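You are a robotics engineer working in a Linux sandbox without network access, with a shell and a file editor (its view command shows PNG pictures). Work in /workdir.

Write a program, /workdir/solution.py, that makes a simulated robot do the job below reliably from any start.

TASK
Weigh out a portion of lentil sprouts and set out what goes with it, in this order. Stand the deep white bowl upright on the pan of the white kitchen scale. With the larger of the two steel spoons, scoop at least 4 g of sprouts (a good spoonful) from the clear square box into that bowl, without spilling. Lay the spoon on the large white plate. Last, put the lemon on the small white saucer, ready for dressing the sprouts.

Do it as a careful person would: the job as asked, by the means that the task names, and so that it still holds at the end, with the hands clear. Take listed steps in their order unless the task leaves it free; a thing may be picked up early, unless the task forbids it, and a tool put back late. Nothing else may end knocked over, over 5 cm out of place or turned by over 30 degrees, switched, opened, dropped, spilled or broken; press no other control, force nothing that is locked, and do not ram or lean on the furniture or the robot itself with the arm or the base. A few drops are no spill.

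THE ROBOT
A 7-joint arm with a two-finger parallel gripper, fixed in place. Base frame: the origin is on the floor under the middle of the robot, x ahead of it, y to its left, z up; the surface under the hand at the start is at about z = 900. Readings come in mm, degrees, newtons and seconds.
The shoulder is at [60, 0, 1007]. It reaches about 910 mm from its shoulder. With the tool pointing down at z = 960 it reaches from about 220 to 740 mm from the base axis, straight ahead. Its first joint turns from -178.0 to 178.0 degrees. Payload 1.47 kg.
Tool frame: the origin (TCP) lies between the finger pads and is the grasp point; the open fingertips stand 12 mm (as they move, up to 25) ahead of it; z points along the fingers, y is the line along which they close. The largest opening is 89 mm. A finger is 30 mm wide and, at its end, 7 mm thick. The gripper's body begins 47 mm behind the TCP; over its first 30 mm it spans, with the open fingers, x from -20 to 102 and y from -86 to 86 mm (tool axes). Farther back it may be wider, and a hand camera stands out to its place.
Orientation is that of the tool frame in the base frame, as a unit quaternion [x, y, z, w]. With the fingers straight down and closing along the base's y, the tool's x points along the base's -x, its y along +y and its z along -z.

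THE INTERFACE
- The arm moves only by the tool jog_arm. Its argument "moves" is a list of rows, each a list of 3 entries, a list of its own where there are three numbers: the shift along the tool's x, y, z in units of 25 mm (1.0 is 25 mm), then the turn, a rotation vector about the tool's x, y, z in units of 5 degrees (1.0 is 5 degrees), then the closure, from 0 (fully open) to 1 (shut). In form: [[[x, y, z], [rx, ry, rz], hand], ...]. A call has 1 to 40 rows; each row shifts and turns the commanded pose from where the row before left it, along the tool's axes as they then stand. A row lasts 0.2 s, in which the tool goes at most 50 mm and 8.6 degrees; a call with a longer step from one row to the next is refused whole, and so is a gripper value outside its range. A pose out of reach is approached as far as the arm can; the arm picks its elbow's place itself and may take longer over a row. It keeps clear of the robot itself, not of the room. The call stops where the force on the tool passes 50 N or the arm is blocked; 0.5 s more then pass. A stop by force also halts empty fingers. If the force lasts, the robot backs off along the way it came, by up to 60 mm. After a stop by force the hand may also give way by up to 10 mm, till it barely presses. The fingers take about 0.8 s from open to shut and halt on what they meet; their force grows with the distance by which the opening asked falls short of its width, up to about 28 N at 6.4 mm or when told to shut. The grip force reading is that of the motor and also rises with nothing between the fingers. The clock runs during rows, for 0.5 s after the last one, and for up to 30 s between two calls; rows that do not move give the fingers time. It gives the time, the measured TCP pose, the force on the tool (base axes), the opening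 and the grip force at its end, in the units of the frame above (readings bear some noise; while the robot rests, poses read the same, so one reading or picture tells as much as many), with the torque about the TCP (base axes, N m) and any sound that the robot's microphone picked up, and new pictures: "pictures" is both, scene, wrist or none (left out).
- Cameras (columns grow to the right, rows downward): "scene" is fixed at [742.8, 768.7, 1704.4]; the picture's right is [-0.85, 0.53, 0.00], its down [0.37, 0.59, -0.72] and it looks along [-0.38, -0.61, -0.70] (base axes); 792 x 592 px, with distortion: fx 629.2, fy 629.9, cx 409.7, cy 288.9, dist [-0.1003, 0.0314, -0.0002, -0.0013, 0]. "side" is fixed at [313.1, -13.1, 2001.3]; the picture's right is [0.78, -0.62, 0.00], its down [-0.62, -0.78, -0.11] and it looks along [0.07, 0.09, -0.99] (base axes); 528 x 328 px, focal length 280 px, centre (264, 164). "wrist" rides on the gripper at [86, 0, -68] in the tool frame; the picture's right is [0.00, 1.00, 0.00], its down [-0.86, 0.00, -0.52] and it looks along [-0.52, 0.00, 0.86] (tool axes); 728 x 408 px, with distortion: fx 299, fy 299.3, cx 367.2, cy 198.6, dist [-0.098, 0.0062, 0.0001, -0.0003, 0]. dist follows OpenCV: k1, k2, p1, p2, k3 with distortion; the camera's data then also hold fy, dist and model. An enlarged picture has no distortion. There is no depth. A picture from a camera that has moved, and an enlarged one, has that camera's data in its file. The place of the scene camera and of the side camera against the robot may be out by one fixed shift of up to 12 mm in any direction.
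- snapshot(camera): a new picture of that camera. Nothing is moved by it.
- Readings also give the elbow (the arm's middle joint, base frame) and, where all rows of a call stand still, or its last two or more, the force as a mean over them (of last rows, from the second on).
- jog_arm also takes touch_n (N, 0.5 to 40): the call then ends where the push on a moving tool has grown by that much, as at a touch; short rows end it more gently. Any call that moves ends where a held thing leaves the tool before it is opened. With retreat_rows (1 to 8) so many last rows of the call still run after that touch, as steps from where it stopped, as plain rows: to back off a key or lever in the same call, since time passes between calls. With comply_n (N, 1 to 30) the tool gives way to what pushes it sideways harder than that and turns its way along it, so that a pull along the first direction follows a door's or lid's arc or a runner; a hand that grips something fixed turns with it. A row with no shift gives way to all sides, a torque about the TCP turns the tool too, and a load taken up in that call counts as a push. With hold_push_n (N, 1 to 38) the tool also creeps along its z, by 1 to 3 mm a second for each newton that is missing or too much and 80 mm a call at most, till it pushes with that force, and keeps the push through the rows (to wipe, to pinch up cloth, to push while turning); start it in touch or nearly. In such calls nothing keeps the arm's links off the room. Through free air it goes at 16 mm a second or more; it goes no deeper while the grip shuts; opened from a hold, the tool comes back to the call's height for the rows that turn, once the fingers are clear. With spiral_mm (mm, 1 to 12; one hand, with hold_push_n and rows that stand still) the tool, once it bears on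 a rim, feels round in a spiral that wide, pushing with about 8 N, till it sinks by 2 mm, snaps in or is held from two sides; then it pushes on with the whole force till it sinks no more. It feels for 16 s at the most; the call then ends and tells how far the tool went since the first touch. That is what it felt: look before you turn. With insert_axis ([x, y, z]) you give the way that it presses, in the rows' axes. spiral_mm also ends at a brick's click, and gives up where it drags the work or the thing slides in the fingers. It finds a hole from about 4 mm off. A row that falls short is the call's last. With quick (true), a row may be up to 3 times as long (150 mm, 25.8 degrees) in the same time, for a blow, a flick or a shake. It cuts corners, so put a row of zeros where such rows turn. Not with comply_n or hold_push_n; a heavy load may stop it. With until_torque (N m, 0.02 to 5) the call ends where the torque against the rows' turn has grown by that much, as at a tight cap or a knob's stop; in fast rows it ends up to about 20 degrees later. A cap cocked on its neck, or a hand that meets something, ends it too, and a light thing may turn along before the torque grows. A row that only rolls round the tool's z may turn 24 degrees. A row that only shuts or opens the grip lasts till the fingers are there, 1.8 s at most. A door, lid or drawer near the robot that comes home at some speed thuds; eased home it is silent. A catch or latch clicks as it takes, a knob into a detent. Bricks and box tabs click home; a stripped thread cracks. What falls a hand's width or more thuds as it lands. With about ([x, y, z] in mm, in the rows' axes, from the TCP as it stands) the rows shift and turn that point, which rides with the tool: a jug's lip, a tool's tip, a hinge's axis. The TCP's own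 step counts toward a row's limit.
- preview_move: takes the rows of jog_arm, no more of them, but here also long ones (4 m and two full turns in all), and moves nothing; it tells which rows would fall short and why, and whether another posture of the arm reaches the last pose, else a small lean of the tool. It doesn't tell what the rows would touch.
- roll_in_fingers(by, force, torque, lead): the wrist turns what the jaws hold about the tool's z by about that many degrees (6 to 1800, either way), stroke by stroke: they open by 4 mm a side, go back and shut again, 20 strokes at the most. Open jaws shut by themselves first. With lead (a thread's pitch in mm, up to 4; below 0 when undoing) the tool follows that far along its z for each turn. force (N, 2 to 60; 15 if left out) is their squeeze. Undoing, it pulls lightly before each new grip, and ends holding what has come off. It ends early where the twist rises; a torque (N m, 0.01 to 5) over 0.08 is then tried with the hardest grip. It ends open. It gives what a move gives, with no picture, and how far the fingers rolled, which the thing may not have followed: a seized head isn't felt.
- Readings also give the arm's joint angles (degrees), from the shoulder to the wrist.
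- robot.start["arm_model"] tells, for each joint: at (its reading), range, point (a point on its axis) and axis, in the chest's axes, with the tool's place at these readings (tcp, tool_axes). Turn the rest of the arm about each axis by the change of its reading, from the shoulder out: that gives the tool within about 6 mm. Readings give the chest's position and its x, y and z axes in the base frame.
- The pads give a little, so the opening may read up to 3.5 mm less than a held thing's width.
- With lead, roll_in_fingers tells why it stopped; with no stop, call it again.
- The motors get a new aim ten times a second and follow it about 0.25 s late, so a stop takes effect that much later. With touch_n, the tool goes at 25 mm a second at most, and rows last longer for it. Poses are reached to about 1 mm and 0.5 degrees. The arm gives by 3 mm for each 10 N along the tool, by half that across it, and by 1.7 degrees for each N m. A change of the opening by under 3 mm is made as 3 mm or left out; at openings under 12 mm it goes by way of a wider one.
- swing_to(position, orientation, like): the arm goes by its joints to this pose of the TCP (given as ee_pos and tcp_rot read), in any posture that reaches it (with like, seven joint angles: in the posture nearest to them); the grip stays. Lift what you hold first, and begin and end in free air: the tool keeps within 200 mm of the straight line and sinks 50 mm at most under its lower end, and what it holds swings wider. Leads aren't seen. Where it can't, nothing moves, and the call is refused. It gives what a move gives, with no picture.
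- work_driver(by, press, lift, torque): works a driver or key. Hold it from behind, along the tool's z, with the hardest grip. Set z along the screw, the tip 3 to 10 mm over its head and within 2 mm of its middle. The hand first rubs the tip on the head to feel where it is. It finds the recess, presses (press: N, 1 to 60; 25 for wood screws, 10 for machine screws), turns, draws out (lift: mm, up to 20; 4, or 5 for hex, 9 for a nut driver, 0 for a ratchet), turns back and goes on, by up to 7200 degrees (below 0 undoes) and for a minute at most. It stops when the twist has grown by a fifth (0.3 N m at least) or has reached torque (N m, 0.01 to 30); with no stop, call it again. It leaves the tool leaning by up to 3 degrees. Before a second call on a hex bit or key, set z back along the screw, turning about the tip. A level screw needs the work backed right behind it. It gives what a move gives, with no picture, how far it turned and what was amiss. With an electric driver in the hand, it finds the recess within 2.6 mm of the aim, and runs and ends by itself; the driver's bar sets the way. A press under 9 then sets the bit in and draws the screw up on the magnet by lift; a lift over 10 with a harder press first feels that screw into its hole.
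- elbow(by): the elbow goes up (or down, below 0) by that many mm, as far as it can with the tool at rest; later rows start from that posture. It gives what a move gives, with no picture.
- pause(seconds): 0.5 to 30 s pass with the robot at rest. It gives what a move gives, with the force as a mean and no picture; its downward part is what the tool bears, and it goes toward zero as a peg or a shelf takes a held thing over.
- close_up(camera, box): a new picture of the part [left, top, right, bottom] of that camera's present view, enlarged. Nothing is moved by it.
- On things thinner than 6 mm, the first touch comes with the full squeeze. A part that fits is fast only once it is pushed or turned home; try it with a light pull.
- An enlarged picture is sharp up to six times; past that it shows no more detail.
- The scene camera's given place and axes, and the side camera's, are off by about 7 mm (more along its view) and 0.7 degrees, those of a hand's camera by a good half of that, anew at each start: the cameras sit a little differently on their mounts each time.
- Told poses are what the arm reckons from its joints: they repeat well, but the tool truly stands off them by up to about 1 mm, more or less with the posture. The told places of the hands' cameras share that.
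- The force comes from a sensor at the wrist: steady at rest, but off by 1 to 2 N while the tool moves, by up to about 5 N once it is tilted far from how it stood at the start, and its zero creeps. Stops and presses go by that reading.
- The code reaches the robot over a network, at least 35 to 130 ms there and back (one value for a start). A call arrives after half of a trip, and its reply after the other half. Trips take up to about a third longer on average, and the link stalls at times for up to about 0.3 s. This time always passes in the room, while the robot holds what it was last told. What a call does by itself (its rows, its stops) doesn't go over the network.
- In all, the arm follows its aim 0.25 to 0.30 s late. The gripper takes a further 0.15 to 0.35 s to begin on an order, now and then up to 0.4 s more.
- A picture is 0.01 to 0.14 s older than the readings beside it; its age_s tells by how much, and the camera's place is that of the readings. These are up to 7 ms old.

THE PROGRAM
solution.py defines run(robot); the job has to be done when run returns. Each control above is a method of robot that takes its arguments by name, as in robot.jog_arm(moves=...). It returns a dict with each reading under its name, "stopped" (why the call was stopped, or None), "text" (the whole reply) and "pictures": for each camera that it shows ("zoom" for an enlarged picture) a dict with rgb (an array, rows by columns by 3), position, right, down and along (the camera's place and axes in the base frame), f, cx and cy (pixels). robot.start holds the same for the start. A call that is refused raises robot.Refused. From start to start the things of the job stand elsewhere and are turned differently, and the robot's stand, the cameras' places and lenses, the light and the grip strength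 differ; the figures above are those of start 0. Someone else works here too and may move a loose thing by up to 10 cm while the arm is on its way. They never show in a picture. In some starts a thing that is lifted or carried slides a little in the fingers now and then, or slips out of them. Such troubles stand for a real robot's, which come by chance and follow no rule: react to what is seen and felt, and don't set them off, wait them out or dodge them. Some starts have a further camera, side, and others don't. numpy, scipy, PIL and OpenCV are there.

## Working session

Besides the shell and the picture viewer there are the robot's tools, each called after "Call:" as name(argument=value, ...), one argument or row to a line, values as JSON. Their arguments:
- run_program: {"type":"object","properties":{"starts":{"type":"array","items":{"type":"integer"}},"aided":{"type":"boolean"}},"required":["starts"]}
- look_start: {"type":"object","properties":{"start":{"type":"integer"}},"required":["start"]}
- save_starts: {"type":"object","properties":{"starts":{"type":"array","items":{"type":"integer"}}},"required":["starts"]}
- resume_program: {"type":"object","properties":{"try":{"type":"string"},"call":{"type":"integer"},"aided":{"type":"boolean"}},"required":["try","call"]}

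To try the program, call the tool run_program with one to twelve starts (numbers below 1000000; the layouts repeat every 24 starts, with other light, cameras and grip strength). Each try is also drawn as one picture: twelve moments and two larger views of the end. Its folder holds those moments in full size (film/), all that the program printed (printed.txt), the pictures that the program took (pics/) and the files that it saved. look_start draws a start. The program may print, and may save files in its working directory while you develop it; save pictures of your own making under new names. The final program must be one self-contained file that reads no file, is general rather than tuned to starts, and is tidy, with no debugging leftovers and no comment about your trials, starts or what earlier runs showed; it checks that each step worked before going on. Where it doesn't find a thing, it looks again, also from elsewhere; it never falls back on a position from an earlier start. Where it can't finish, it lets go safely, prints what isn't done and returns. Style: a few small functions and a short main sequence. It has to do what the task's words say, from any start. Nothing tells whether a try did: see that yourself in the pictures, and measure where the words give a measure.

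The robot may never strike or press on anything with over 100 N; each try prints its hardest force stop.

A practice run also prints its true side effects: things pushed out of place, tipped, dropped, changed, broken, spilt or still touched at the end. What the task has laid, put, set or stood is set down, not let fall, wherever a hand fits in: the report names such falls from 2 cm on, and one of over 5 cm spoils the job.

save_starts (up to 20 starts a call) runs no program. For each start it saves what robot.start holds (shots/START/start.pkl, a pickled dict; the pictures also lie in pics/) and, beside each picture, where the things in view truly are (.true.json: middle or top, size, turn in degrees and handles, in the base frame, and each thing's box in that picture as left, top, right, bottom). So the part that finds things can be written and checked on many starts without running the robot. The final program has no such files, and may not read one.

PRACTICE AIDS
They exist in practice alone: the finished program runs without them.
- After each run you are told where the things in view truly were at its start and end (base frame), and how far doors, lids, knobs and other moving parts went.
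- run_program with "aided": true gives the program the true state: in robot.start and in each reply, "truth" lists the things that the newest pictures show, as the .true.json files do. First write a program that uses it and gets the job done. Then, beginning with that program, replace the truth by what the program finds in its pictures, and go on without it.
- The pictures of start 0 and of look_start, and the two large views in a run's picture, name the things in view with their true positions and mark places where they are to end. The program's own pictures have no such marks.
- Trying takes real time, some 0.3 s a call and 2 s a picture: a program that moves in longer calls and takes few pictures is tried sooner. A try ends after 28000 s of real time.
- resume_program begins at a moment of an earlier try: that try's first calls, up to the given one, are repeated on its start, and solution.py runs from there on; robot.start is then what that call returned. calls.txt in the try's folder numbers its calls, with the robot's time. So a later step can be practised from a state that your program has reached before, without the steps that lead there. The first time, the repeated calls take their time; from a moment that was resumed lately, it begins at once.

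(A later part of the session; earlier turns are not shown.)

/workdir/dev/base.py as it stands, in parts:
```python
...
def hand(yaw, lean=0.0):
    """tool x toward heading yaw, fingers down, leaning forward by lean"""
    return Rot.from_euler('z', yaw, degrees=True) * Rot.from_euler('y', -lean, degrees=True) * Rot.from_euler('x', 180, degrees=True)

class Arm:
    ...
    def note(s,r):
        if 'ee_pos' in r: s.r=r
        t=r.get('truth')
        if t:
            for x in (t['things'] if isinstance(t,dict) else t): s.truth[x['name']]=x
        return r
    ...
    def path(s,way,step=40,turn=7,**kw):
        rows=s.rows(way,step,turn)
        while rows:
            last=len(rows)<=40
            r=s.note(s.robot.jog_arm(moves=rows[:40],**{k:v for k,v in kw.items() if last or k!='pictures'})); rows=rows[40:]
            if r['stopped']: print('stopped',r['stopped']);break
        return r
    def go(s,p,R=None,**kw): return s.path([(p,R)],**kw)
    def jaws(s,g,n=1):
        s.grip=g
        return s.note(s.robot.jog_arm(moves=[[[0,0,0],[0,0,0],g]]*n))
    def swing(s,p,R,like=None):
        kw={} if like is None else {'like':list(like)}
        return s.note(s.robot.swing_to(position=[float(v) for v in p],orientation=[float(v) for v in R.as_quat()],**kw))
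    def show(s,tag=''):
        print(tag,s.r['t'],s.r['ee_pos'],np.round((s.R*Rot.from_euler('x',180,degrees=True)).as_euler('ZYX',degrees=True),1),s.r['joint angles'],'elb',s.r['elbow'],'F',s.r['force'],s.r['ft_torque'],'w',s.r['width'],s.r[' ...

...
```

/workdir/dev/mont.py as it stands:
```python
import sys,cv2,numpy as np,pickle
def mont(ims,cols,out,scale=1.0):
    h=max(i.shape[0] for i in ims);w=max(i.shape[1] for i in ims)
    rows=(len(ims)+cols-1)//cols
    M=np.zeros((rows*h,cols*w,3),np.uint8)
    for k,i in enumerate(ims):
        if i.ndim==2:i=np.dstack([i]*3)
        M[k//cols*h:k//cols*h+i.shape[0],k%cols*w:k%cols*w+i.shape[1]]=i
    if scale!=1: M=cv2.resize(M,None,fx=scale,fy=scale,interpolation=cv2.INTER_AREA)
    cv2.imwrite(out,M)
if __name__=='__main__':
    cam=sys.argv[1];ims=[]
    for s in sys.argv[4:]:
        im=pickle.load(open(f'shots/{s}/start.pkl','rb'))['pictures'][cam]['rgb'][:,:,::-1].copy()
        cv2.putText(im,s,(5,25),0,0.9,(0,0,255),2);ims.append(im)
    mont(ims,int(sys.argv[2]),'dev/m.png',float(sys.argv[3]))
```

```bash
cd /workdir; cat > dev/e5.py <<'E'
def V(*a): return np.array(a,float)
def dirv(y): return V(np.cos(np.radians(y)),np.sin(np.radians(y)),0)
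def run(robot):
    a=Arm(robot); a.swing([420,80,1150],hand(0),[-13,-3,0,85,0,90,-13])
    a.note(robot.snapshot(camera='wrist'))
    def rel():
        s=a.truth['spoon']; return f"tilt {s['tilt']} Ty {a.r['ft_torque'][1]-t0:.2f} |"
    for xc,LEAN in ((-6,30),(-3,30),(0,30),(4,30),(8,30),(0,20),(5,20),(10,20),(10,10),(-5,38),(2,38)):
        a.grip=0.65
        s=a.truth['spoon']; c=V(*s['centre']); yaw=s['yaw']
        R=hand(yaw,LEAN); d=dirv(yaw)
        g=V(c[0],c[1],901.0)+d*xc-R.apply([-15,0,25])
        a.go(g+V(0,0,30),R); a.path([(g+V(0,0,3),R),(g,R)],step=15)
        a.jaws(1.0)
        R2=hand(yaw,LEAN-15)
        head=R.inv().apply(V(c[0],c[1],900)+d*70-g)
        g2=V(c[0],c[1],900)+d*70-R2.apply(head)
        a.path([(g+V(0,0,25),R),(g2+V(0,0,2),R2),(g2+V(0,0,2),R2),(g2+V(0,0,2),R2)]); t0=a.r['ft_torque'][1]
        out=f'{xc} {LEAN} w {a.r["width"]} '+rel()
        for k in (4,8):
            a.go(g2-V(0,0,k),R2,step=3); out+=rel()
        a.path([(g+V(0,0,30),R2),(g+V(0,0,8),R)]); t0=a.r['ft_torque'][1]; out+=' back '+rel()
        for k in (3,0):
            a.go(g+V(0,0,k),R,step=3); out+=rel()
        print(out)
        a.jaws(0.65); a.go(g+V(0,0,30),R)
E
cat dev/base.py dev/e5.py > solution.py
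```

```text
(no output)
```

Call:
run_program(
  starts=[22],
  aided=true,
)

```text
start 22: the program ran to its end; ended at 150 s after 123 calls; force stops 1, the hardest at 55 N; side effects: none; picture: runs/008_start22/film.png
truly, at the start (base frame, mm): cereal bowl middle [382.0, -76.0, 934.0], turned -178.0 degrees; kitchen scale pan top [693.0, -32.0, 918.0], turned -90.0 degrees; spoon middle [417.0, 246.0, 909.0], turned -8.0 degrees; sprout box middle [620.0, 200.0, 933.0], turned -90.0 degrees; side plate middle [432.0, 565.0, 910.0], turned 19.0 degrees; lemon middle [466.0, 136.0, 928.0], turned -75.0 degrees; saucer middle [663.0, 465.0, 909.0], turned -179.0 degrees
truly, at the end (base frame, mm): cereal bowl middle [382.0, -76.0, 934.0], turned -178.0 degrees; kitchen scale pan top [693.0, -32.0, 918.0], turned -90.0 degrees; spoon middle [436.0, 247.0, 909.0], turned -8.0 degrees; sprout box middle [620.0, 200.0, 933.0], turned -90.0 degrees; side plate middle [432.0, 565.0, 910.0], turned 19.0 degrees; lemon middle [466.0, 136.0, 928.0], turned -75.0 degrees; saucer middle [663.0, 465.0, 909.0], turned -179.0 degrees; kitchen scale tare button middle [589.0, -87.0, 919.0], slid to -0.0 (shut 0.0, open 2.0); kitchen scale middle [675.0, -32.0, 909.0], turned -90.0 degrees
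truly, parts that move: kitchen scale tare button slides from 0 (shut) to 2 (open) mm: -0 at the start, -0 to -0 on the way, -0 at the end
-6 30 w 7.6 tilt 15 Ty 0.00 |tilt 13 Ty -0.07 |tilt 10 Ty -0.04 | back tilt 6 Ty 0.00 |tilt 4 Ty 0.06 |tilt 2 Ty 0.09 |
-3 30 w 7.6 tilt 15 Ty 0.00 |tilt 13 Ty -0.20 |tilt 9 Ty -0.14 | back tilt 6 Ty 0.00 |tilt 4 Ty 0.15 |tilt 2 Ty 0.13 |
0 30 w 7.2 tilt 16 Ty 0.00 |tilt 15 Ty -0.21 |tilt 10 Ty -0.28 | back tilt 5 Ty 0.00 |tilt 4 Ty 0.13 |tilt 3 Ty 0.17 |
4 30 w 6.8 tilt 16 Ty 0.00 |tilt 15 Ty -0.27 |tilt 9 Ty -0.41 | back tilt 3 Ty 0.00 |tilt 3 Ty 0.04 |tilt 2 Ty -0.02 |
8 30 w 6.8 tilt 16 Ty 0.00 |tilt 14 Ty -0.28 |tilt 6 Ty -0.26 | back tilt 2 Ty 0.00 |tilt 2 Ty 0.02 |tilt 2 Ty 0.01 |
0 20 w 7.2 tilt 16 Ty 0.00 |tilt 14 Ty -0.20 |tilt 10 Ty -0.20 | back tilt 6 Ty 0.00 |tilt 4 Ty 0.14 |tilt 2 Ty 0.15 |
5 20 w 6.8 tilt 16 Ty 0.00 |tilt 14 Ty -0.26 |tilt 7 Ty -0.27 | back tilt 4 Ty 0.00 |tilt 3 Ty -0.02 |tilt 2 Ty -0.05 |
10 20 w 6.8 tilt 15 Ty 0.00 |tilt 13 Ty -0.32 |tilt 4 Ty -0.28 | back tilt 3 Ty 0.00 |tilt 3 Ty 0.01 |tilt 2 Ty -0.02 |
10 10 w 6.8 tilt 16 Ty 0.00 |tilt 14 Ty -0.24 |tilt 10 Ty -0.21 | back tilt 5 Ty 0.00 |tilt 3 Ty -0.05 |tilt 3 Ty -0.04 |
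stopped stopped in row 6: the held thing left the tool; the commanded pose is now the measured one
-5 38 w 0.0 tilt 0 Ty 0.00 |tilt 0 Ty -0.03 |tilt 3 Ty 0.04 | back tilt 1 Ty 0.00 |tilt 5 Ty -0.02 |tilt 13 Ty 0.00 |
stopped stopped in row 6: the held thing left the tool; the commanded pose is now the measured one
stopped stopped in row 4: the force on the tool passed its limit at 55 N (the readings are from after the stop); the commanded pose is now the measured one
2 38 w 0.0 tilt 0 Ty 0.00 |tilt 0 Ty -0.01 |tilt 5 Ty 0.10 | back tilt 0 Ty 0.00 |tilt 3 Ty 0.09 |tilt 0 Ty -0.10 |
```

```bash
cd /workdir; tail -26 runs/008_start22/calls.txt | tr '\n' ';'; ls runs/008_start22/film; python3 - <<'E'
import cv2,glob,sys
sys.path.insert(0,'dev')
from mont import mont
im=cv2.imread('runs/008_start22/film.png'); cv2.imwrite('dev/m.png',im[400:])
E
```

```text
98 118.2 s jog_arm;99 119.0 s jog_arm;100 120.3 s jog_arm;101 121.1 s jog_arm;102 122.5 s jog_arm;103 123.7 s jog_arm;104 125.1 s jog_arm;105 127.2 s jog_arm;106 128.4 s jog_arm;107 129.4 s jog_arm;108 130.9 s jog_arm;109 132.2 s jog_arm;110 133.6 s jog_arm;111 135.8 s jog_arm;112 136.7 s jog_arm;113 137.4 s jog_arm;114 138.7 s jog_arm;115 140.0 s jog_arm;116 141.9 s jog_arm;117 142.8 s jog_arm;118 143.9 s jog_arm;119 145.3 s jog_arm;120 146.5 s jog_arm;121 147.8 s jog_arm;122 149.7 s jog_arm;123 150.4 s jog_arm;00_0s.png
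01_11s.png
02_28s.png
03_39s.png
04_51s.png
05_67s.png
06_78s.png
07_94s.png
08_106s.png
09_118s.png
10_140s.png
11_150s.png
```

View /workdir/dev/m.png

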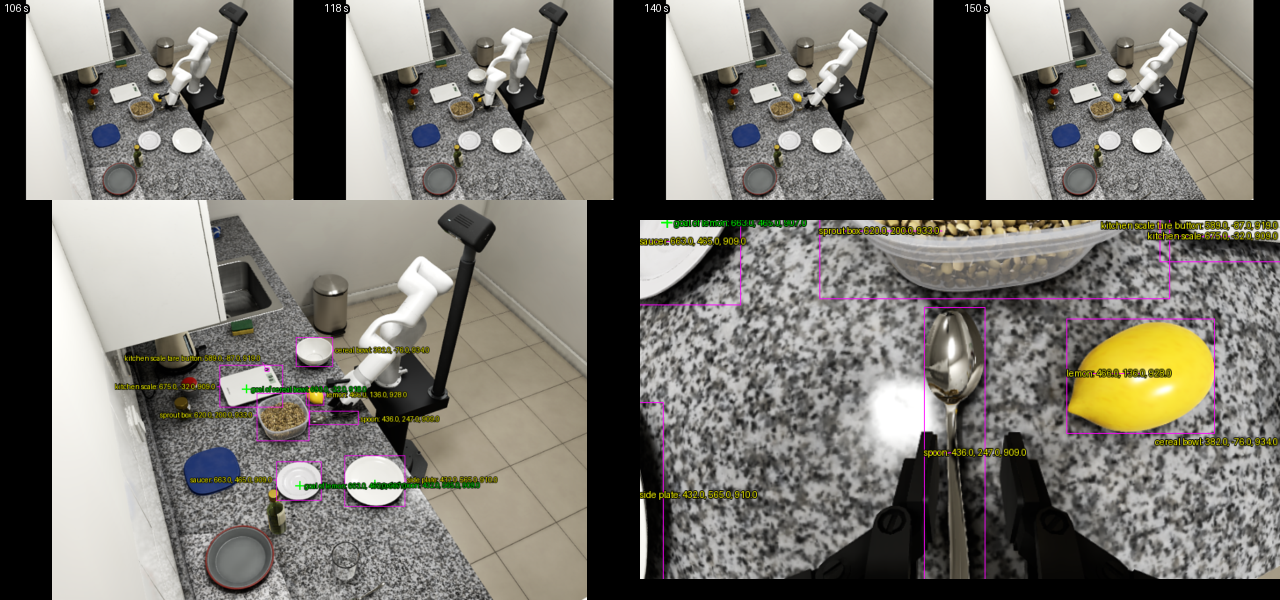

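```bash
cd /workdir; cat > dev/e5.py <<'E'
def V(*a): return np.array(a,float)
def dirv(y): return V(np.cos(np.radians(y)),np.sin(np.radians(y)),0)
def run(robot):
    a=Arm(robot); a.swing([420,80,1150],hand(0),[-13,-3,0,85,0,90,-13])
    a.note(robot.snapshot(camera='wrist'))
    def rel(tag):
        s=a.truth['spoon']; print(tag,'inhand',np.round(a.R.inv().apply(V(*s['centre'])-a.p),1),'tilt',s['tilt'],s['centre']); a.show()
    for xc,LEAN in ((2,38),(4,30)):
        a.grip=0.65
        s=a.truth['spoon']; c=V(*s['centre']); yaw=s['yaw']
        R=hand(yaw,LEAN); d=dirv(yaw)
        g=V(c[0],c[1],901.0)+d*xc-R.apply([-15,0,25]); print('goal',g)
        a.go(g+V(0,0,30),R); a.path([(g+V(0,0,3),R),(g,R)],step=15); rel('down')
        a.jaws(1.0); rel('shut')
        R2=hand(yaw,LEAN-15)
        head=R.inv().apply(V(c[0],c[1],900)+d*70-g)
        g2=V(c[0],c[1],900)+d*70-R2.apply(head)
        a.go(g+V(0,0,25),R,pictures='wrist'); rel('up')
        a.go(g2+V(0,0,2),R2,pictures='wrist'); rel('tilt')
        a.go(g+V(0,0,25),R); a.go(g+V(0,0,2),R,step=10); rel('back')
        a.jaws(0.65); a.go(g+V(0,0,30),R)
E
cat dev/base.py dev/e5.py > solution.py
```

```text
(no output)
```

Call:
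run_program(
  starts=[22],
  aided=true,
)

```text
start 22: the program ran to its end; ended at 25 s after 20 calls; force stops 0; side effects: none; picture: runs/009_start22/film.png
truly, at the start (base frame, mm): cereal bowl middle [382.0, -76.0, 934.0], turned -178.0 degrees; kitchen scale pan top [693.0, -32.0, 918.0], turned -90.0 degrees; spoon middle [417.0, 246.0, 909.0], turned -8.0 degrees; sprout box middle [620.0, 200.0, 933.0], turned -90.0 degrees; side plate middle [432.0, 565.0, 910.0], turned 19.0 degrees; lemon middle [466.0, 136.0, 928.0], turned -75.0 degrees; saucer middle [663.0, 465.0, 909.0], turned -179.0 degrees
truly, at the end (base frame, mm): cereal bowl middle [382.0, -76.0, 934.0], turned -178.0 degrees; kitchen scale pan top [693.0, -32.0, 918.0], turned -90.0 degrees; spoon middle [416.0, 246.0, 909.0], turned -8.0 degrees; sprout box middle [620.0, 200.0, 933.0], turned -90.0 degrees; side plate middle [432.0, 565.0, 910.0], turned 19.0 degrees; lemon middle [466.0, 136.0, 928.0], turned -75.0 degrees; saucer middle [663.0, 465.0, 909.0], turned -179.0 degrees; kitchen scale tare button middle [589.0, -87.0, 919.0], slid to -0.0 (shut 0.0, open 2.0); kitchen scale middle [675.0, -32.0, 909.0], turned -90.0 degrees
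truly, parts that move: kitchen scale tare button slides from 0 (shut) to 2 (open) mm: -0 at the start, -0 to -0 on the way, -0 at the end
goal [415.44391694 246.21869321 929.93519097]
down inhand [-11.   1.  17.] tilt 0 [417.0, 246.0, 909.0]
 6.7 [415.3, 247.1, 929.2] [ -7.9 -38.1   0.4] [-16.3, -32.3, 61.1, 152.7, -6.1, 19.9, 59.7] elb [-57.1, 81.9, 1268.2] F [-0.2, -0.4, 0.2] [0.07, -0.04, 0.01] w 30.8 0.1 None
shut inhand [-11.    0.9  17. ] tilt 0 [417.0, 246.0, 909.0]
 8.3 [415.3, 247.0, 929.2] [ -7.9 -38.1   0.4] [-16.3, -32.3, 61.1, 152.7, -6.1, 19.8, 59.7] elb [-57.1, 81.9, 1268.2] F [0.1, -0.4, 0.0] [0.06, -0.05, 0.01] w 7.2 27.6 None
up inhand [-11.2   0.6  17.4] tilt 0 [417.0, 245.0, 934.0]
 9.1 [415.2, 245.7, 954.6] [ -8.3 -38.1   0.4] [-12.0, -34.0, 55.9, 150.9, -4.5, 24.7, 56.9] elb [-66.9, 70.8, 1265.9] F [0.1, -0.2, -0.6] [0.03, -0.01, -0.02] w 7.2 27.3 None
tilt inhand [-11.1   0.3  18. ] tilt 15 [423.0, 245.0, 929.0]
 10.3 [426.2, 244.9, 949.9] [ -7.9 -23.   -0.1] [-10.3, -21.6, 48.5, 141.0, -0.9, 37.5, 47.1] elb [-6.9, 52.1, 1292.1] F [0.2, -0.3, -0.2] [0.04, 0.03, 0.0] w 7.2 27.5 None
back inhand [-11.3   0.6  17.2] tilt 0 [417.0, 246.0, 912.0]
 12.7 [415.3, 246.8, 932.5] [ -7.8 -38.2   0.2] [-15.5, -32.3, 60.0, 152.5, -6.8, 20.6, 60.1] elb [-57.0, 79.9, 1269.0] F [0.2, -0.4, -0.5] [0.05, 0.01, 0.01] w 7.2 27.6 None
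goal [421.44668098 245.37505974 930.15063509]
down inhand [-14.5  -0.7  16.2] tilt 0 [417.0, 246.0, 909.0]
 17.1 [421.3, 244.8, 930.3] [ -7.6 -30.2  -0.3] [-13.3, -25.0, 54.5, 147.7, -5.8, 27.4, 54.6] elb [-24.1, 64.1, 1285.1] F [0.0, -0.4, 0.0] [0.05, -0.02, 0.0] w 30.8 0.1 None
shut inhand [-14.5   0.3  16.3] tilt 5 [417.0, 245.0, 909.0]
 18.5 [421.3, 244.8, 930.4] [ -7.6 -30.2  -0.3] [-13.3, -25.0, 54.5, 147.7, -5.8, 27.4, 54.6] elb [-24.1, 64.1, 1285.1] F [-0.1, -0.3, -0.1] [0.02, -0.04, -0.02] w 6.8 27.3 None
up inhand [-15.1   0.4  16. ] tilt 5 [416.0, 246.0, 934.0]
 19.3 [421.2, 245.7, 955.4] [ -7.8 -29.7  -0.1] [-9.6, -26.7, 50.1, 145.3, -3.3, 32.2, 51.2] elb [-33.0, 56.9, 1284.0] F [-0.1, -0.1, -0.4] [0.03, -0.02, -0.01] w 6.8 28.0 None
tilt inhand [-15.    0.3  16.7] tilt 16 [422.0, 245.0, 928.0]
 20.5 [432.0, 243.8, 948.1] [ -8.2 -15.3   0.1] [-9.6, -15.4, 45.1, 135.5, 0.6, 44.3, 43.4] elb [25.1, 44.0, 1299.0] F [0.1, -0.3, -0.8] [0.04, -0.01, 0.0] w 6.8 28.2 None
back inhand [-14.3   0.2  15.9] tilt 5 [417.0, 246.0, 912.0]
 23.0 [421.2, 245.6, 932.9] [ -7.8 -30.5   0.2] [-12.2, -25.1, 53.3, 147.8, -6.2, 27.3, 54.8] elb [-25.1, 60.9, 1286.2] F [0.2, -0.6, -0.6] [0.08, 0.01, 0.01] w 6.8 27.5 None
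```

```bash
cd /workdir; cut -c1-200 runs/009_start22/printed.txt
```

```text
goal [415.44391694 246.21869321 929.93519097]
down inhand [-11.   1.  17.] tilt 0 [417.0, 246.0, 909.0]
 6.7 [415.3, 247.1, 929.2] [ -7.9 -38.1   0.4] [-16.3, -32.3, 61.1, 152.7, -6.1, 19.9, 59.7] elb [-57.1, 81.9, 1268.2] F [-0.2, -0.4, 0.2] [0.07, -0.04, 0.01] w 30.8 0.1 None
shut inhand [-11.    0.9  17. ] tilt 0 [417.0, 246.0, 909.0]
 8.3 [415.3, 247.0, 929.2] [ -7.9 -38.1   0.4] [-16.3, -32.3, 61.1, 152.7, -6.1, 19.8, 59.7] elb [-57.1, 81.9, 1268.2] F [0.1, -0.4, 0.0] [0.06, -0.05, 0.01] w 7.2 27.6 None
up inhand [-11.2   0.6  17.4] tilt 0 [417.0, 245.0, 934.0]
 9.1 [415.2, 245.7, 954.6] [ -8.3 -38.1   0.4] [-12.0, -34.0, 55.9, 150.9, -4.5, 24.7, 56.9] elb [-66.9, 70.8, 1265.9] F [0.1, -0.2, -0.6] [0.03, -0.01, -0.02] w 7.2 27.3 None
tilt inhand [-11.1   0.3  18. ] tilt 15 [423.0, 245.0, 929.0]
 10.3 [426.2, 244.9, 949.9] [ -7.9 -23.   -0.1] [-10.3, -21.6, 48.5, 141.0, -0.9, 37.5, 47.1] elb [-6.9, 52.1, 1292.1] F [0.2, -0.3, -0.2] [0.04, 0.03, 0.0] w 7.2 27.5 None
back inhand [-11.3   0.6  17.2] tilt 0 [417.0, 246.0, 912.0]
 12.7 [415.3, 246.8, 932.5] [ -7.8 -38.2   0.2] [-15.5, -32.3, 60.0, 152.5, -6.8, 20.6, 60.1] elb [-57.0, 79.9, 1269.0] F [0.2, -0.4, -0.5] [0.05, 0.01, 0.01] w 7.2 27.6 None
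goal [421.44668098 245.37505974 930.15063509]
down inhand [-14.5  -0.7  16.2] tilt 0 [417.0, 246.0, 909.0]
 17.1 [421.3, 244.8, 930.3] [ -7.6 -30.2  -0.3] [-13.3, -25.0, 54.5, 147.7, -5.8, 27.4, 54.6] elb [-24.1, 64.1, 1285.1] F [0.0, -0.4, 0.0] [0.05, -0.02, 0.0] w 30.8 0.1 None
shut inhand [-14.5   0.3  16.3] tilt 5 [417.0, 245.0, 909.0]
 18.5 [421.3, 244.8, 930.4] [ -7.6 -30.2  -0.3] [-13.3, -25.0, 54.5, 147.7, -5.8, 27.4, 54.6] elb [-24.1, 64.1, 1285.1] F [-0.1, -0.3, -0.1] [0.02, -0.04, -0.02] w 6.8 27.3 None
up inhand [-15.1   0.4  16. ] tilt 5 [416.0, 246.0, 934.0]
 19.3 [421.2, 245.7, 955.4] [ -7.8 -29.7  -0.1] [-9.6, -26.7, 50.1, 145.3, -3.3, 32.2, 51.2] elb [-33.0, 56.9, 1284.0] F [-0.1, -0.1, -0.4] [0.03, -0.02, -0.01] w 6.8 28.0 None
tilt inhand [-15.    0.3  16.7] tilt 16 [422.0, 245.0, 928.0]
 20.5 [432.0, 243.8, 948.1] [ -8.2 -15.3   0.1] [-9.6, -15.4, 45.1, 135.5, 0.6, 44.3, 43.4] elb [25.1, 44.0, 1299.0] F [0.1, -0.3, -0.8] [0.04, -0.01, 0.0] w 6.8 28.2 None
back inhand [-14.3   0.2  15.9] tilt 5 [417.0, 246.0, 912.0]
 23.0 [421.2, 245.6, 932.9] [ -7.8 -30.5   0.2] [-12.2, -25.1, 53.3, 147.8, -6.2, 27.3, 54.8] elb [-25.1, 60.9, 1286.2] F [0.2, -0.6, -0.6] [0.08, 0.01, 0.01] w 6.8 27.5 None
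```

```bash
cd /workdir; cat > dev/kin.py <<'E'
import numpy as np,pickle,json,glob,os
from scipy.spatial.transform import Rotation as Rot
from scipy.optimize import least_squares
M=pickle.load(open('/workdir/shots/0/start.pkl','rb'))['arm_model']
AT=np.radians(M['at']);PT=np.array(M['point']);AX=np.array(M['axis']);AX/=np.linalg.norm(AX,axis=1)[:,None];LIM=np.radians(M['range'])
def fk(q):
    R=np.eye(3);t=np.zeros(3);pts=[];axs=[]
    for i in range(7):
        pts.append(R@PT[i]+t);axs.append(R@AX[i])
        r=Rot.from_rotvec(AX[i]*(q[i]-AT[i])).as_matrix()
        t=t+R@(PT[i]-r@PT[i]);R=R@r
    return R@M['tcp']+t+[0,0,1007],R@np.array(M['tool_axes']).T,np.array(pts)+[0,0,1007],np.array(axs)
def ik(p,R,q):
    q=np.array(q,float);lo=LIM[:,0].copy();lo[3]=np.radians(25)
    for it in range(60):
        P,Q,pts,axs=fk(q)
        e=np.r_[(p-P)/300,Rot.from_matrix(R.as_matrix()@Q.T).as_rotvec()]
        if np.abs(e).max()<1e-3:break
        J=np.vstack([np.cross(axs,P-pts).T/300,axs.T])
        d=J.T@np.linalg.solve(J@J.T+1e-3*np.eye(6),e)
        q=np.clip(q+d/max(1,np.abs(d).max()/0.3),lo,LIM[:,1])
    return q,np.abs(e).max()
def truth(s):
    T={}
    for f in glob.glob(f'/workdir/shots/{s}/pics/*.true.json'):
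        for t in json.load(open(f))['things']: T[t['name']]=t
    return T
SH=np.array([60,0,1007.])
def stretch(p,R):
    z=R.apply([0,0,1]);o=(p-SH)*[1,1,0];u=o-(o@z)*z;u/=np.linalg.norm(u)
    return np.linalg.norm(p-247*z-76*u-SH)
E
cat > dev/k1.py <<'E'
import sys;sys.path.insert(0,'dev')
from kin import *
from base import hand
def spoon(yaw,pitch,roll): return Rot.from_euler('ZYX',[yaw,pitch,roll],degrees=True)
for LEAN in (20,30):
  H=hand(0,LEAN); tcp=np.array([4,0,1.])-H.apply([-15,0,25])-[65,0,10]
  def pose(P,yaw,pitch,roll): S=spoon(yaw,pitch,roll); return np.array(P)+S.apply(tcp),S*H
  print('LEAN',LEAN,'scoop: stretch at entry / at level')
  for r in (510,645,700):
    print(r,[(psi,int(stretch(*pose([60+r-25*np.cos(np.radians(psi)),-25*np.sin(np.radians(psi)),965],psi,42,0))),int(stretch(*pose([60+r,0,1005],psi,-5,0)))) for psi in (0,-30,-60,-90,-120)])
  for r in (584,715,760):
   for psi,pitch,roll in ((-45,30,75),(-60,30,75),(-60,40,60),(-75,45,45),(-90,45,45),(-60,45,45),(-75,40,55),(-30,35,70)):
    q=np.radians([0,0,0,90,0,90,-psi]);out=[]
    for f in np.linspace(0,1,9):
        p,R=pose([60+r-5,0,1008-35*f],psi,-5+(pitch+5)*f,roll*f)
        q,e=ik(p,R,q); out.append((int(stretch(p,R)),int(np.degrees(q[5])),e>2e-3))
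    print(r,psi,pitch,roll,'tilt',int(np.degrees(np.arccos(np.cos(np.radians(pitch))*np.cos(np.radians(roll))))),'stretch',[o[0] for o in out[::2]],'j6',[o[1] for o in out[::2]],'fail',sum(o[2] for o in out),np.degrees(q).round())
E
python3 dev/k1.py
```

```text
LEAN 20 scoop: stretch at entry / at level
510 [(0, 548, 346), (-30, 540, 372), (-60, 521, 439), (-90, 496, 519), (-120, 473, 592)]
645 [(0, 669, 462), (-30, 662, 488), (-60, 642, 554), (-90, 618, 636), (-120, 595, 713)]
700 [(0, 720, 512), (-30, 712, 537), (-60, 693, 603), (-90, 669, 686), (-120, 646, 763)]
584 -45 30 75 tilt 77 stretch [461, 420, 381, 342, 307] j6 [55, 38, 29, 30, 38] fail 0 [  9.  -7. -17. 137. 103.  38. -12.]
584 -60 30 75 tilt 77 stretch [497, 435, 375, 324, 289] j6 [65, 40, 19, 9, 19] fail 0 [ 21.  -8. -19. 135. 132.  20. -28.]
584 -60 40 60 tilt 67 stretch [497, 457, 418, 380, 344] j6 [65, 47, 35, 29, 28] fail 0 [  4.  -7.  -7. 132.  78.  28.  26.]
584 -75 45 45 tilt 59 stretch [538, 498, 459, 422, 386] j6 [75, 59, 44, 35, 31] fail 0 [ -4.  -4.   1. 126.  54.  31.  57.]
584 -90 45 45 tilt 59 stretch [579, 525, 470, 418, 372] j6 [86, 65, 45, 28, 15] fail 0 [ -0.  -5.   4. 130.  46.  15.  79.]
584 -60 45 45 tilt 59 stretch [497, 476, 457, 436, 415] j6 [65, 54, 47, 46, 47] fail 0 [ -7.  -0.  -2. 120.  54.  48.  43.]
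584 -75 40 55 tilt 63 stretch [538, 485, 434, 385, 343] j6 [75, 55, 36, 21, 13] fail 0 [  8.  -6.  -3. 132.  71.  13.  45.]
584 -30 35 70 tilt 73 stretch [431, 426, 419, 404, 378] j6 [46, 42, 47, 54, 60] fail 0 [ -4.   1. -14. 125.  77.  61.   1.]
715 -45 30 75 tilt 77 stretch [576, 538, 501, 466, 434] j6 [62, 44, 32, 26, 27] fail 0 [-39.  20.  38. 110.  94.  28.  -7.]
715 -60 30 75 tilt 77 stretch [613, 553, 496, 450, 419] j6 [75, 48, 24, 5, -34] fail 0 [-61.  63.  92. 114.  52. -34.   8.]
715 -60 40 60 tilt 67 stretch [613, 574, 537, 501, 469] j6 [75, 56, 41, 29, 21] fail 0 [-32.  19.  34. 106.  59.  22.  39.]
715 -75 45 45 tilt 59 stretch [654, 615, 577, 541, 509] j6 [98, 70, 55, 43, 35] fail 1 [ 2. 20. -6. 96. 50. 36. 63.]
715 -90 45 45 tilt 59 stretch [696, 642, 588, 538, 496] j6 [115, 123, 126, 121, 115] fail 8 [  6. 118. 175. 112. 175. 115. 121.]
715 -60 45 45 tilt 59 stretch [613, 593, 574, 555, 535] j6 [75, 64, 55, 49, 45] fail 0 [-26.  25.  23.  90.  38.  46.  57.]
715 -75 40 55 tilt 63 stretch [654, 602, 552, 507, 469] j6 [98, 64, 44, 28, 16] fail 1 [  3.  17.  -0. 105.  60.  17.  55.]
715 -30 35 70 tilt 73 stretch [547, 543, 537, 523, 499] j6 [52, 48, 50, 52, 52] fail 0 [-31.  25.  21.  97.  67.  52.  11.]
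760 -45 30 75 tilt 77 stretch [617, 580, 544, 509, 479] j6 [68, 49, 34, 24, 14] fail 0 [-47.  35.  55. 100.  75.  15.   1.]
760 -60 30 75 tilt 77 stretch [654, 594, 539, 494, 464] j6 [90, 53, 30, 12, 8] fail 1 [-23.  27.  31.  96. 119.   8. -22.]
760 -60 40 60 tilt 67 stretch [654, 616, 579, 544, 512] j6 [90, 62, 47, 36, 28] fail 1 [-8. 25.  7. 93. 64. 29. 40.]
760 -75 45 45 tilt 59 stretch [695, 656, 619, 584, 551] j6 [176, 116, 110, 112, 106] fail 9 [ -23.  114. -175.   76. -127.  106. -175.]
760 -90 45 45 tilt 59 stretch [737, 683, 630, 581, 539] j6 [109, 106, 115, 113, 106] fail 9 [  4. 118. 175.  94. 175. 107. 119.]
760 -60 45 45 tilt 59 stretch [654, 634, 616, 597, 577] j6 [90, 72, 64, 58, 53] fail 1 [-8. 34.  0. 75. 46. 53. 56.]
760 -75 40 55 tilt 63 stretch [695, 643, 594, 550, 513] j6 [176, 116, 110, 113, 99] fail 9 [ -29.  118. -175.  105. -124.   99. -175.]
760 -30 35 70 tilt 73 stretch [589, 585, 579, 565, 542] j6 [56, 53, 53, 52, 48] fail 0 [-33.  35.  29.  86.  58.  49.  18.]
LEAN 30 scoop: stretch at entry / at level
510 [(0, 508, 298), (-30, 507, 334), (-60, 505, 421), (-90, 502, 525), (-120, 501, 616)]
645 [(0, 627, 416), (-30, 626, 449), (-60, 624, 535), (-90, 623, 641), (-120, 622, 737)]
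700 [(0, 677, 466), (-30, 676, 499), (-60, 674, 584), (-90, 673, 690), (-120, 673, 788)]
584 -45 30 75 tilt 77 stretch [432, 393, 356, 321, 292] j6 [51, 30, 16, 11, 17] fail 0 [ 36. -12. -34. 136. 112.  18. -18.]
584 -60 30 75 tilt 77 stretch [479, 421, 365, 317, 287] j6 [65, 40, 16, -6, -31] fail 0 [ 82. -15. -76. 151.   8. -32.  91.]
584 -60 40 60 tilt 67 stretch [479, 442, 405, 371, 340] j6 [65, 46, 30, 19, 13] fail 0 [ 15.  -9. -11. 134.  63.  14.  44.]
584 -75 45 45 tilt 59 stretch [532, 495, 459, 424, 392] j6 [78, 61, 45, 33, 25] fail 0 [ -0.  -5.   1. 127.  32.  25.  79.]
584 -90 45 45 tilt 59 stretch [584, 534, 483, 434, 390] j6 [92, 71, 52, 33, 17] fail 0 [ -1.  -5.   5. 129.   9.  18. 114.]
584 -60 45 45 tilt 59 stretch [479, 460, 442, 425, 408] j6 [65, 51, 42, 38, 38] fail 0 [ -1.  -4.  -3. 123.  41.  38.  56.]
584 -75 40 55 tilt 63 stretch [532, 483, 434, 390, 352] j6 [78, 58, 38, 20, 5] fail 0 [  9.  -7.  -4. 137.  26.   6.  89.]
584 -30 35 70 tilt 73 stretch [393, 387, 382, 371, 350] j6 [37, 29, 32, 38, 44] fail 0 [ 10.  -6. -22. 131.  76.  44.   5.]
715 -45 30 75 tilt 77 stretch [547, 511, 477, 446, 420] j6 [55, 35, 20, 11, 7] fail 0 [-47.  22.  55. 109. 100.   8. -13.]
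715 -60 30 75 tilt 77 stretch [594, 537, 485, 443, 416] j6 [71, 46, 21, -1, -24] fail 0 [-36.  23.  44. 123.   9. -24.  86.]
715 -60 40 60 tilt 67 stretch [594, 558, 524, 492, 465] j6 [71, 53, 36, 23, 12] fail 0 [-27.  17.  31. 109.  39.  13.  61.]
715 -75 45 45 tilt 59 stretch [646, 610, 575, 543, 514] j6 [94, 72, 55, 40, 28] fail 0 [-20.  20.  23.  98.  14.  28.  93.]
715 -90 45 45 tilt 59 stretch [700, 650, 600, 553, 512] j6 [115, 117, 127, 124, 118] fail 6 [  3. 118. 175. 101. 175. 118. 122.]
715 -60 45 45 tilt 59 stretch [594, 575, 559, 544, 528] j6 [71, 59, 50, 43, 39] fail 0 [-22.  22.  21.  93.  26.  39.  68.]
715 -75 40 55 tilt 63 stretch [646, 598, 552, 510, 475] j6 [94, 67, 46, 27, 10] fail 0 [-16.  17.  20. 109.   5.  10. 105.]
715 -30 35 70 tilt 73 stretch [509, 505, 501, 491, 473] j6 [41, 34, 35, 37, 39] fail 0 [-30.  19.  24. 104.  68.  39.  13.]
760 -45 30 75 tilt 77 stretch [588, 552, 520, 490, 465] j6 [58, 39, 23, 10, -7] fail 0 [-53.  41.  69. 107.  50.  -8.  22.]
760 -60 30 75 tilt 77 stretch [635, 579, 528, 487, 461] j6 [78, 50, 25, 1, -20] fail 0 [-23.  28.  29. 113.   1. -20.  96.]
760 -60 40 60 tilt 67 stretch [635, 599, 566, 535, 508] j6 [78, 58, 41, 26, 13] fail 0 [-27.  26.  32.  99.  22.  13.  74.]
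760 -75 45 45 tilt 59 stretch [687, 651, 617, 585, 556] j6 [114, 85, 60, 47, 36] fail 3 [  9.  29. -12.  83.  33.  37.  82.]
760 -90 45 45 tilt 59 stretch [741, 691, 641, 595, 555] j6 [109, 105, 111, 113, 108] fail 4 [  19.  114. -158.   85.  162.  109.  109.]
760 -60 45 45 tilt 59 stretch [635, 616, 601, 585, 570] j6 [78, 66, 56, 48, 42] fail 0 [-22.  32.  25.  80.  17.  42.  75.]
760 -75 40 55 tilt 63 stretch [687, 639, 594, 553, 519] j6 [114, 73, 50, 32, 17] fail 2 [ 17.  25. -16.  95.  35.  18.  84.]
760 -30 35 70 tilt 73 stretch [551, 547, 543, 533, 515] j6 [44, 38, 37, 37, 35] fail 0 [-34.  29.  32.  94.  56.  35.  21.]
```

```bash
cd /workdir; mkdir -p src; cat > src/10_head.py <<'E'
"""Weigh out lentil sprouts: bowl onto the scale, a spoonful into it, spoon onto the plate, lemon onto the saucer.

Lengths are in mm and angles in degrees, in the robot's base frame.
"""
from collections import namedtuple

import cv2
import numpy as np
from scipy.spatial.transform import Rotation

COUNTER = 900.0
SHOULDER = np.array([60.0, 0.0, 1007.0])
CAMERA_IN_TOOL = np.array([86.0, 0.0, -68.0])
FULL_OPENING = 89.0
UP = np.array([0.0, 0.0, 1.0])
FLIP = Rotation.from_euler("x", 180, degrees=True)

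Pose = namedtuple("Pose", "p rot")


class Setback(Exception):
    """A step did not go as planned."""


E
cat > src/20_geom.py <<'E'
# ---------------------------------------------------------------- geometry

def wrap(angle):
    return (angle + 180.0) % 360.0 - 180.0


def heading(yaw):
    return np.array([np.cos(np.radians(yaw)), np.sin(np.radians(yaw)), 0.0])


def at(xy, z):
    return np.array([xy[0], xy[1], z], float)


def bearing(point, origin=SHOULDER):
    return np.degrees(np.arctan2(point[1] - origin[1], point[0] - origin[0]))


def distance(point, origin=SHOULDER):
    return np.hypot(point[0] - origin[0], point[1] - origin[1])


def turned(yaw, pitch=0.0, roll=0.0):
    return Rotation.from_euler("ZYX", [yaw, pitch, roll], degrees=True)


def hand_rot(yaw, lean=0.0, roll=0.0):
    """Fingers down with the camera toward yaw; lean swings the fingertips that way."""
    return turned(yaw, -lean, roll) * FLIP


def shifted(pose, shift):
    return Pose(pose.p + shift, pose.rot)


def to_polar(pose):
    """A pose as seen from the shoulder: bearing, distance, height, yaw against the bearing, pitch, roll."""
    yaw, pitch, roll = (pose.rot * FLIP).as_euler("ZYX", degrees=True)
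    return np.array([bearing(pose.p), distance(pose.p), pose.p[2], wrap(yaw - bearing(pose.p)), pitch, roll])


def from_polar(q):
    return Pose(at(SHOULDER + q[1] * heading(q[0]), q[2]), turned(q[0] + q[3], q[4], q[5]) * FLIP)


def stretch(pose):
    """About how far the wrist is from the shoulder in this pose; the arm manages 140 to 640."""
    along = pose.rot.apply(UP)
    out = heading(bearing(pose.p))
    side = out - (out @ along) * along
    return np.linalg.norm(pose.p - 247 * along - 76 * side / np.linalg.norm(side) - SHOULDER)


E
cat > src/30_arm.py <<'E'
# ---------------------------------------------------------------- the arm

class Arm:
    """Moves the tool through poses given in the base frame and keeps the newest readings."""

    def __init__(self, robot):
        self.robot = robot
        self.state = robot.start
        self.closure = 0.0

    @property
    def pose(self):
        return Pose(np.array(self.state["ee_pos"], float), Rotation.from_quat(self.state["tcp_rot"]))

    def rows(self, way, step, turn):
        rows, (p, rot) = [], self.pose
        for goal in way:
            shift, spin = goal.p - p, np.degrees((rot.inv() * goal.rot).as_rotvec())
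            count = max(1, int(np.ceil(max(np.linalg.norm(shift) / step, np.linalg.norm(spin) / turn))))
            for _ in range(count):
                rows.append([list(rot.inv().apply(shift) / count / 25), list(spin / count / 5), self.closure])
                rot = rot * Rotation.from_rotvec(np.radians(spin) / count)
            p = goal.p
        return rows

    def can_follow(self, way):
        reply = self.robot.preview_move(moves=self.rows(way, 1000, 90))
        self.last = reply["text"]
        return "row" not in str(reply.get("would fall short") or "")

    def follow(self, way, step=45, turn=8, **options):
        rows = self.rows(way, step, turn)
        for first in range(0, len(rows), 40):
            self.state = self.robot.jog_arm(moves=rows[first:first + 40], **options)
            if self.state["stopped"]:
                print(self.state["stopped"]); break

    def route(self, goal, then=()):
        start, end = to_polar(self.pose), to_polar(goal)
        wrist = self.state["joint angles"][6]
        start[3] = wrap(start[3] + wrist) - wrist
        windings = [w for w in (end[3], end[3] - np.copysign(360, end[3])) if abs(w) < 205]
        for end[3] in windings:
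            span = np.abs(end - start) / [8, 90, 90, 16, 16, 16]
            way = [from_polar(q) for q in np.linspace(start, end, int(span.max()) + 2)[1:]]
            if self.can_follow(way + list(then)):
                return way
        return None

    def set_opening(self, width):
        self.closure = float(np.clip(1 - width / FULL_OPENING, 0, 1))
        self.follow([self.pose])

    def picture(self):
        return self.robot.snapshot(camera="wrist")["pictures"]["wrist"]


def viewpoint(target, height, yaw, lean):
    """The pose that shows a point of the counter well clear of the fingers, from the given height."""
    rot = hand_rot(yaw, lean)
    camera = at(target, COUNTER + height) - heading(yaw) * height * np.tan(np.radians(lean - 19))
    return Pose(camera - rot.apply(CAMERA_IN_TOOL), rot)


E
cat > dev/c1.py <<'E'
import pickle
def run(robot):
    arm=Arm(robot); T={t['name']:t for t in robot.start['truth']}; D={'survey':[],'truth0':dict(T)}
    def go(goal,then=()):
        way=arm.route(goal,then)
        if way is None: print('NO ROUTE',to_polar(goal).round(),arm.last); return False
        arm.follow(way)
        e=np.linalg.norm(arm.pose.p-goal.p)
        print(to_polar(goal).round(),arm.state['joint angles'],'err %.1f'%e, arm.state['t'], arm.last[:60])
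        return True
    def pic():
        r=robot.snapshot(camera='wrist')
        T.update({t['name']:t for t in r['truth']})
        p=r['pictures']['wrist']; p['truth']=dict(T); p['tcp']=arm.pose.p; p['rot']=arm.pose.rot.as_quat(); p['width']=arm.state['width']; return p
    a0=bearing(T['sprout box']['centre'])
    sg=1 if bearing(arm.pose.p)<a0 else -1
    for k in np.arange(-52.5,53,15)*sg:
        az=a0+k
        if go(viewpoint(SHOULDER+400*heading(az),380,az+90,19)): D['survey'].append(pic())
    for name in ('side plate','saucer','sprout box','kitchen scale pan','cereal bowl','lemon'):
        c=T[name].get('centre',T[name].get('top'))
        if go(viewpoint(c,300,bearing(c),np.interp(distance(c),[300,800],[15,42]))): D[name]=pic()
    s=T['spoon']; c=np.array(s['centre']); yaw=s['yaw']; D['spoon']=[]
    for lean in (30,22,14):
        rot=hand_rot(yaw,lean)
        g=Pose(at(c,902)+heading(yaw)*4-rot.apply([-15,0,25]),rot)
        h=shifted(g,UP*110-heading(yaw)*35)
        print('spoon',lean,stretch(g))
        if go(h,[g]):
            for k in (0,25,-25):
                arm.follow([shifted(h,heading(yaw+90)*k)]); D['spoon'].append(pic())
            break
    pickle.dump(D,open('data.pkl','wb'))
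E
cat src/10_head.py src/20_geom.py src/30_arm.py dev/c1.py > solution.py
```

```text
(no output)
```

Call:
run_program(
  starts=[1,8],
  aided=true,
)

```text
start 1: the program ran to its end; ended at 42 s after 50 calls; force stops 0; side effects: none; picture: runs/010_start1/film.png
truly, at the start (base frame, mm): cereal bowl middle [370.0, -250.0, 934.0], turned -90.0 degrees; kitchen scale pan top [643.0, -232.0, 918.0], turned -90.0 degrees; spoon middle [366.0, 0.0, 909.0], turned 139.0 degrees; sprout box middle [570.0, 0.0, 933.0], turned -90.0 degrees; side plate middle [362.0, 432.0, 910.0], turned -140.0 degrees; lemon middle [390.0, -120.0, 928.0], turned 0.0 degrees; saucer middle [667.0, 209.0, 909.0], turned 74.0 degrees; kitchen scale tare button middle [539.0, -287.0, 919.0], slid to -0.0 (shut 0.0, open 2.0); kitchen scale middle [625.0, -232.0, 909.0], turned -90.0 degrees; sponge middle [550.0, -595.0, 916.0]
truly, at the end (base frame, mm): cereal bowl middle [370.0, -250.0, 934.0], turned -90.0 degrees; kitchen scale pan top [643.0, -232.0, 918.0], turned -90.0 degrees; spoon middle [366.0, 0.0, 909.0], turned 139.0 degrees; sprout box middle [570.0, 0.0, 933.0], turned -90.0 degrees; side plate middle [362.0, 432.0, 910.0], turned -140.0 degrees; lemon middle [390.0, -120.0, 928.0], turned 0.0 degrees; saucer middle [667.0, 209.0, 909.0], turned 74.0 degrees; kitchen scale tare button middle [539.0, -287.0, 919.0], slid to -0.0 (shut 0.0, open 2.0); kitchen scale middle [625.0, -232.0, 909.0], turned -90.0 degrees
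truly, parts that move: kitchen scale tare button slides from 0 (shut) to 2 (open) mm: -0 at the start, -0 to -0 on the way, -0 at the end; dial turns from 0 (shut) to 355 (open) degrees: 0 at the start, 0 to 0 on the way, 0 at the end; kettle switch turns from 0 (shut) to 14 (open) degrees: 0 at the start, 0 to 0 on the way, 0 at the end; kettle lid turns from 0 (shut) to 82 (open) degrees: -0 at the start, -0 to -0 on the way, -0 at the end
[ -61.  404. 1188.   98.  -19.   -0.] [-9.7, -12.2, -53.3, 88.9, 9.3, 101.5, -98.1] err 1.1 6.8 every row is in reach
[ -46.  404. 1188.   98.  -19.    0.] [-3.5, -10.1, -46.6, 89.1, 11.1, 101.8, -99.8] err 1.3 8.4 every row is in reach
[ -31.  404. 1188.   98.  -19.   -0.] [2.5, -8.8, -39.9, 89.0, 13.5, 102.2, -102.1] err 1.0 10.1 every row is in reach
[ -16.  404. 1188.   98.  -19.   -0.] [8.8, -8.0, -32.0, 88.9, 14.2, 102.4, -102.6] err 0.3 11.7 every row is in reach
[-1.000e+00  4.040e+02  1.188e+03  9.800e+01 -1.900e+01  0.000e+00] [15.0, -7.1, -24.6, 88.5, 15.6, 103.1, -104.1] err 0.6 13.2 every row is in reach
[  14.  404. 1188.   98.  -19.    0.] [21.2, -6.7, -16.9, 88.6, 16.6, 103.2, -104.7] err 0.6 14.8 every row is in reach
[  29.  404. 1188.   98.  -19.    0.] [27.7, -6.5, -9.1, 88.5, 17.4, 103.5, -105.6] err 0.4 16.4 every row is in reach
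[  44.  404. 1188.   98.  -19.   -0.] [34.1, -6.4, -1.5, 88.4, 18.1, 103.8, -106.4] err 0.7 17.9 every row is in reach
[  55.  438. 1100.    0.  -27.   -0.] [22.9, -32.2, 25.6, 131.2, 20.8, 52.2, -15.4] err 0.8 21.5 every row is in reach
[  19.  530. 1096.   -0.  -33.   -0.] [1.0, -13.6, 16.6, 122.9, 7.8, 37.1, -5.9] err 2.4 24.4 every row is in reach
[  -0.  424. 1101.    0.  -26.    0.] [-7.7, -31.2, 6.3, 133.4, 4.7, 51.0, -3.7] err 0.7 26.4 every row is in reach
[ -22.  519. 1096.    0.  -33.    0.] [-19.5, -15.1, -2.0, 124.3, -1.0, 38.5, 0.5] err 0.7 28.3 every row is in reach
[ -39.  334. 1106.    0.  -20.    0.] [-23.7, -46.2, -9.8, 138.2, -10.2, 67.1, 9.3] err 2.3 30.7 every row is in reach
[ -20.  296. 1109.    0.  -18.    0.] [-13.7, -50.0, -3.6, 138.4, -4.0, 74.1, 4.2] err 0.5 32.1 every row is in reach
spoon 30 375.3899281565859
[  -3.  330. 1041.  142.  -30.   -0.] [66.2, -24.9, -67.6, 112.6, -1.9, 99.5, -133.9] err 1.1 38.3 every row is in reach

start 8: the program ran to its end; ended at 38 s after 50 calls; force stops 0; side effects: none; picture: runs/010_start8/film.png
truly, at the start (base frame, mm): cereal bowl middle [366.0, 144.0, 934.0], turned -141.0 degrees; kitchen scale pan top [583.0, 397.0, 918.0], turned -45.0 degrees; spoon middle [220.0, 359.0, 909.0], turned -160.0 degrees; sprout box middle [367.0, 509.0, 933.0], turned -45.0 degrees; side plate middle [65.0, 501.0, 910.0], turned 51.0 degrees; lemon middle [293.0, 279.0, 928.0], turned 39.0 degrees; saucer middle [137.0, 759.0, 909.0], turned 121.0 degrees
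truly, at the end (base frame, mm): cereal bowl middle [366.0, 144.0, 934.0], turned -141.0 degrees; kitchen scale pan top [583.0, 397.0, 918.0], turned -45.0 degrees; spoon middle [220.0, 359.0, 909.0], turned -160.0 degrees; sprout box middle [367.0, 509.0, 933.0], turned -45.0 degrees; side plate middle [65.0, 501.0, 910.0], turned 51.0 degrees; lemon middle [293.0, 279.0, 928.0], turned 39.0 degrees; saucer middle [137.0, 759.0, 909.0], turned 121.0 degrees; kitchen scale tare button middle [549.0, 284.0, 919.0], slid to -0.0 (shut 0.0, open 2.0); kitchen scale middle [570.0, 384.0, 909.0], turned -45.0 degrees
truly, parts that move: kitchen scale tare button slides from 0 (shut) to 2 (open) mm: -0 at the start, -0 to -0 on the way, -0 at the end; dial turns from 0 (shut) to 355 (open) degrees: 0 at the start, 0 to 0 on the way, 0 at the end; kettle switch turns from 0 (shut) to 14 (open) degrees: 0 at the start, 0 to 0 on the way, 0 at the end
[ 103.  404. 1188.   98.  -19.   -0.] [92.1, -6.6, -0.6, 88.5, 18.2, 103.8, -106.6] err 1.2 1.6 every row is in reach
[  88.  404. 1188.   98.  -19.   -0.] [83.8, -6.5, -6.8, 88.8, 17.8, 103.7, -105.7] err 1.4 3.2 every row is in reach
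[  73.  404. 1188.   98.  -19.   -0.] [75.8, -6.2, -13.1, 88.1, 17.3, 103.9, -105.5] err 0.9 4.8 every row is in reach
[  58.  404. 1188.   98.  -19.   -0.] [67.9, -6.8, -19.1, 88.5, 15.9, 103.1, -104.6] err 0.4 6.4 every row is in reach
[  43.  404. 1188.   98.  -19.   -0.] [66.0, -7.8, -30.9, 89.0, 14.9, 102.7, -103.2] err 1.0 8.0 every row is in reach
[  28.  404. 1188.   98.  -19.   -0.] [58.3, -8.2, -37.2, 88.6, 13.9, 102.5, -102.1] err 1.0 9.6 every row is in reach
[  13.  404. 1188.   98.  -19.    0.] [50.8, -9.4, -43.2, 88.9, 12.3, 102.1, -101.1] err 0.4 11.3 every row is in reach
[  -2.  404. 1188.   98.  -19.   -0.] [47.0, -11.8, -51.6, 89.1, 9.8, 101.6, -98.6] err 1.1 12.9 every row is in reach
[  89.  417. 1101.   -0.  -26.   -0.] [64.7, -33.5, 19.1, 133.0, 16.0, 54.5, -12.6] err 3.9 18.5 every row is in reach
[  84.  626. 1093.    0.  -40.   -0.] [55.8, 2.7, 28.8, 110.6, -2.2, 27.0, 1.4] err 2.7 20.5 every row is in reach
[  59.  492. 1097.    0.  -31.   -0.] [43.4, -20.8, 13.6, 128.1, 8.6, 41.0, -6.3] err 1.7 22.9 every row is in reach
[  37.  542. 1095.    0.  -34.    0.] [30.6, -11.6, 6.1, 122.1, 2.7, 35.5, -2.1] err 0.6 24.9 every row is in reach
[  25.  286. 1110.   -0.  -17.   -0.] [26.4, -52.5, -0.5, 139.7, -0.7, 75.2, 1.1] err 1.4 27.4 every row is in reach
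[  50.  306. 1108.    0.  -18.    0.] [39.3, -49.0, 6.9, 138.2, 6.8, 72.6, -6.5] err 1.2 29.1 every row is in reach
spoon 30 446.3028559608266
[  63.  415. 1041.  137.  -30.   -0.] [78.8, 8.9, -28.6, 95.1, 19.4, 103.3, -150.6] err 1.5 35.2 every row is in reach
```

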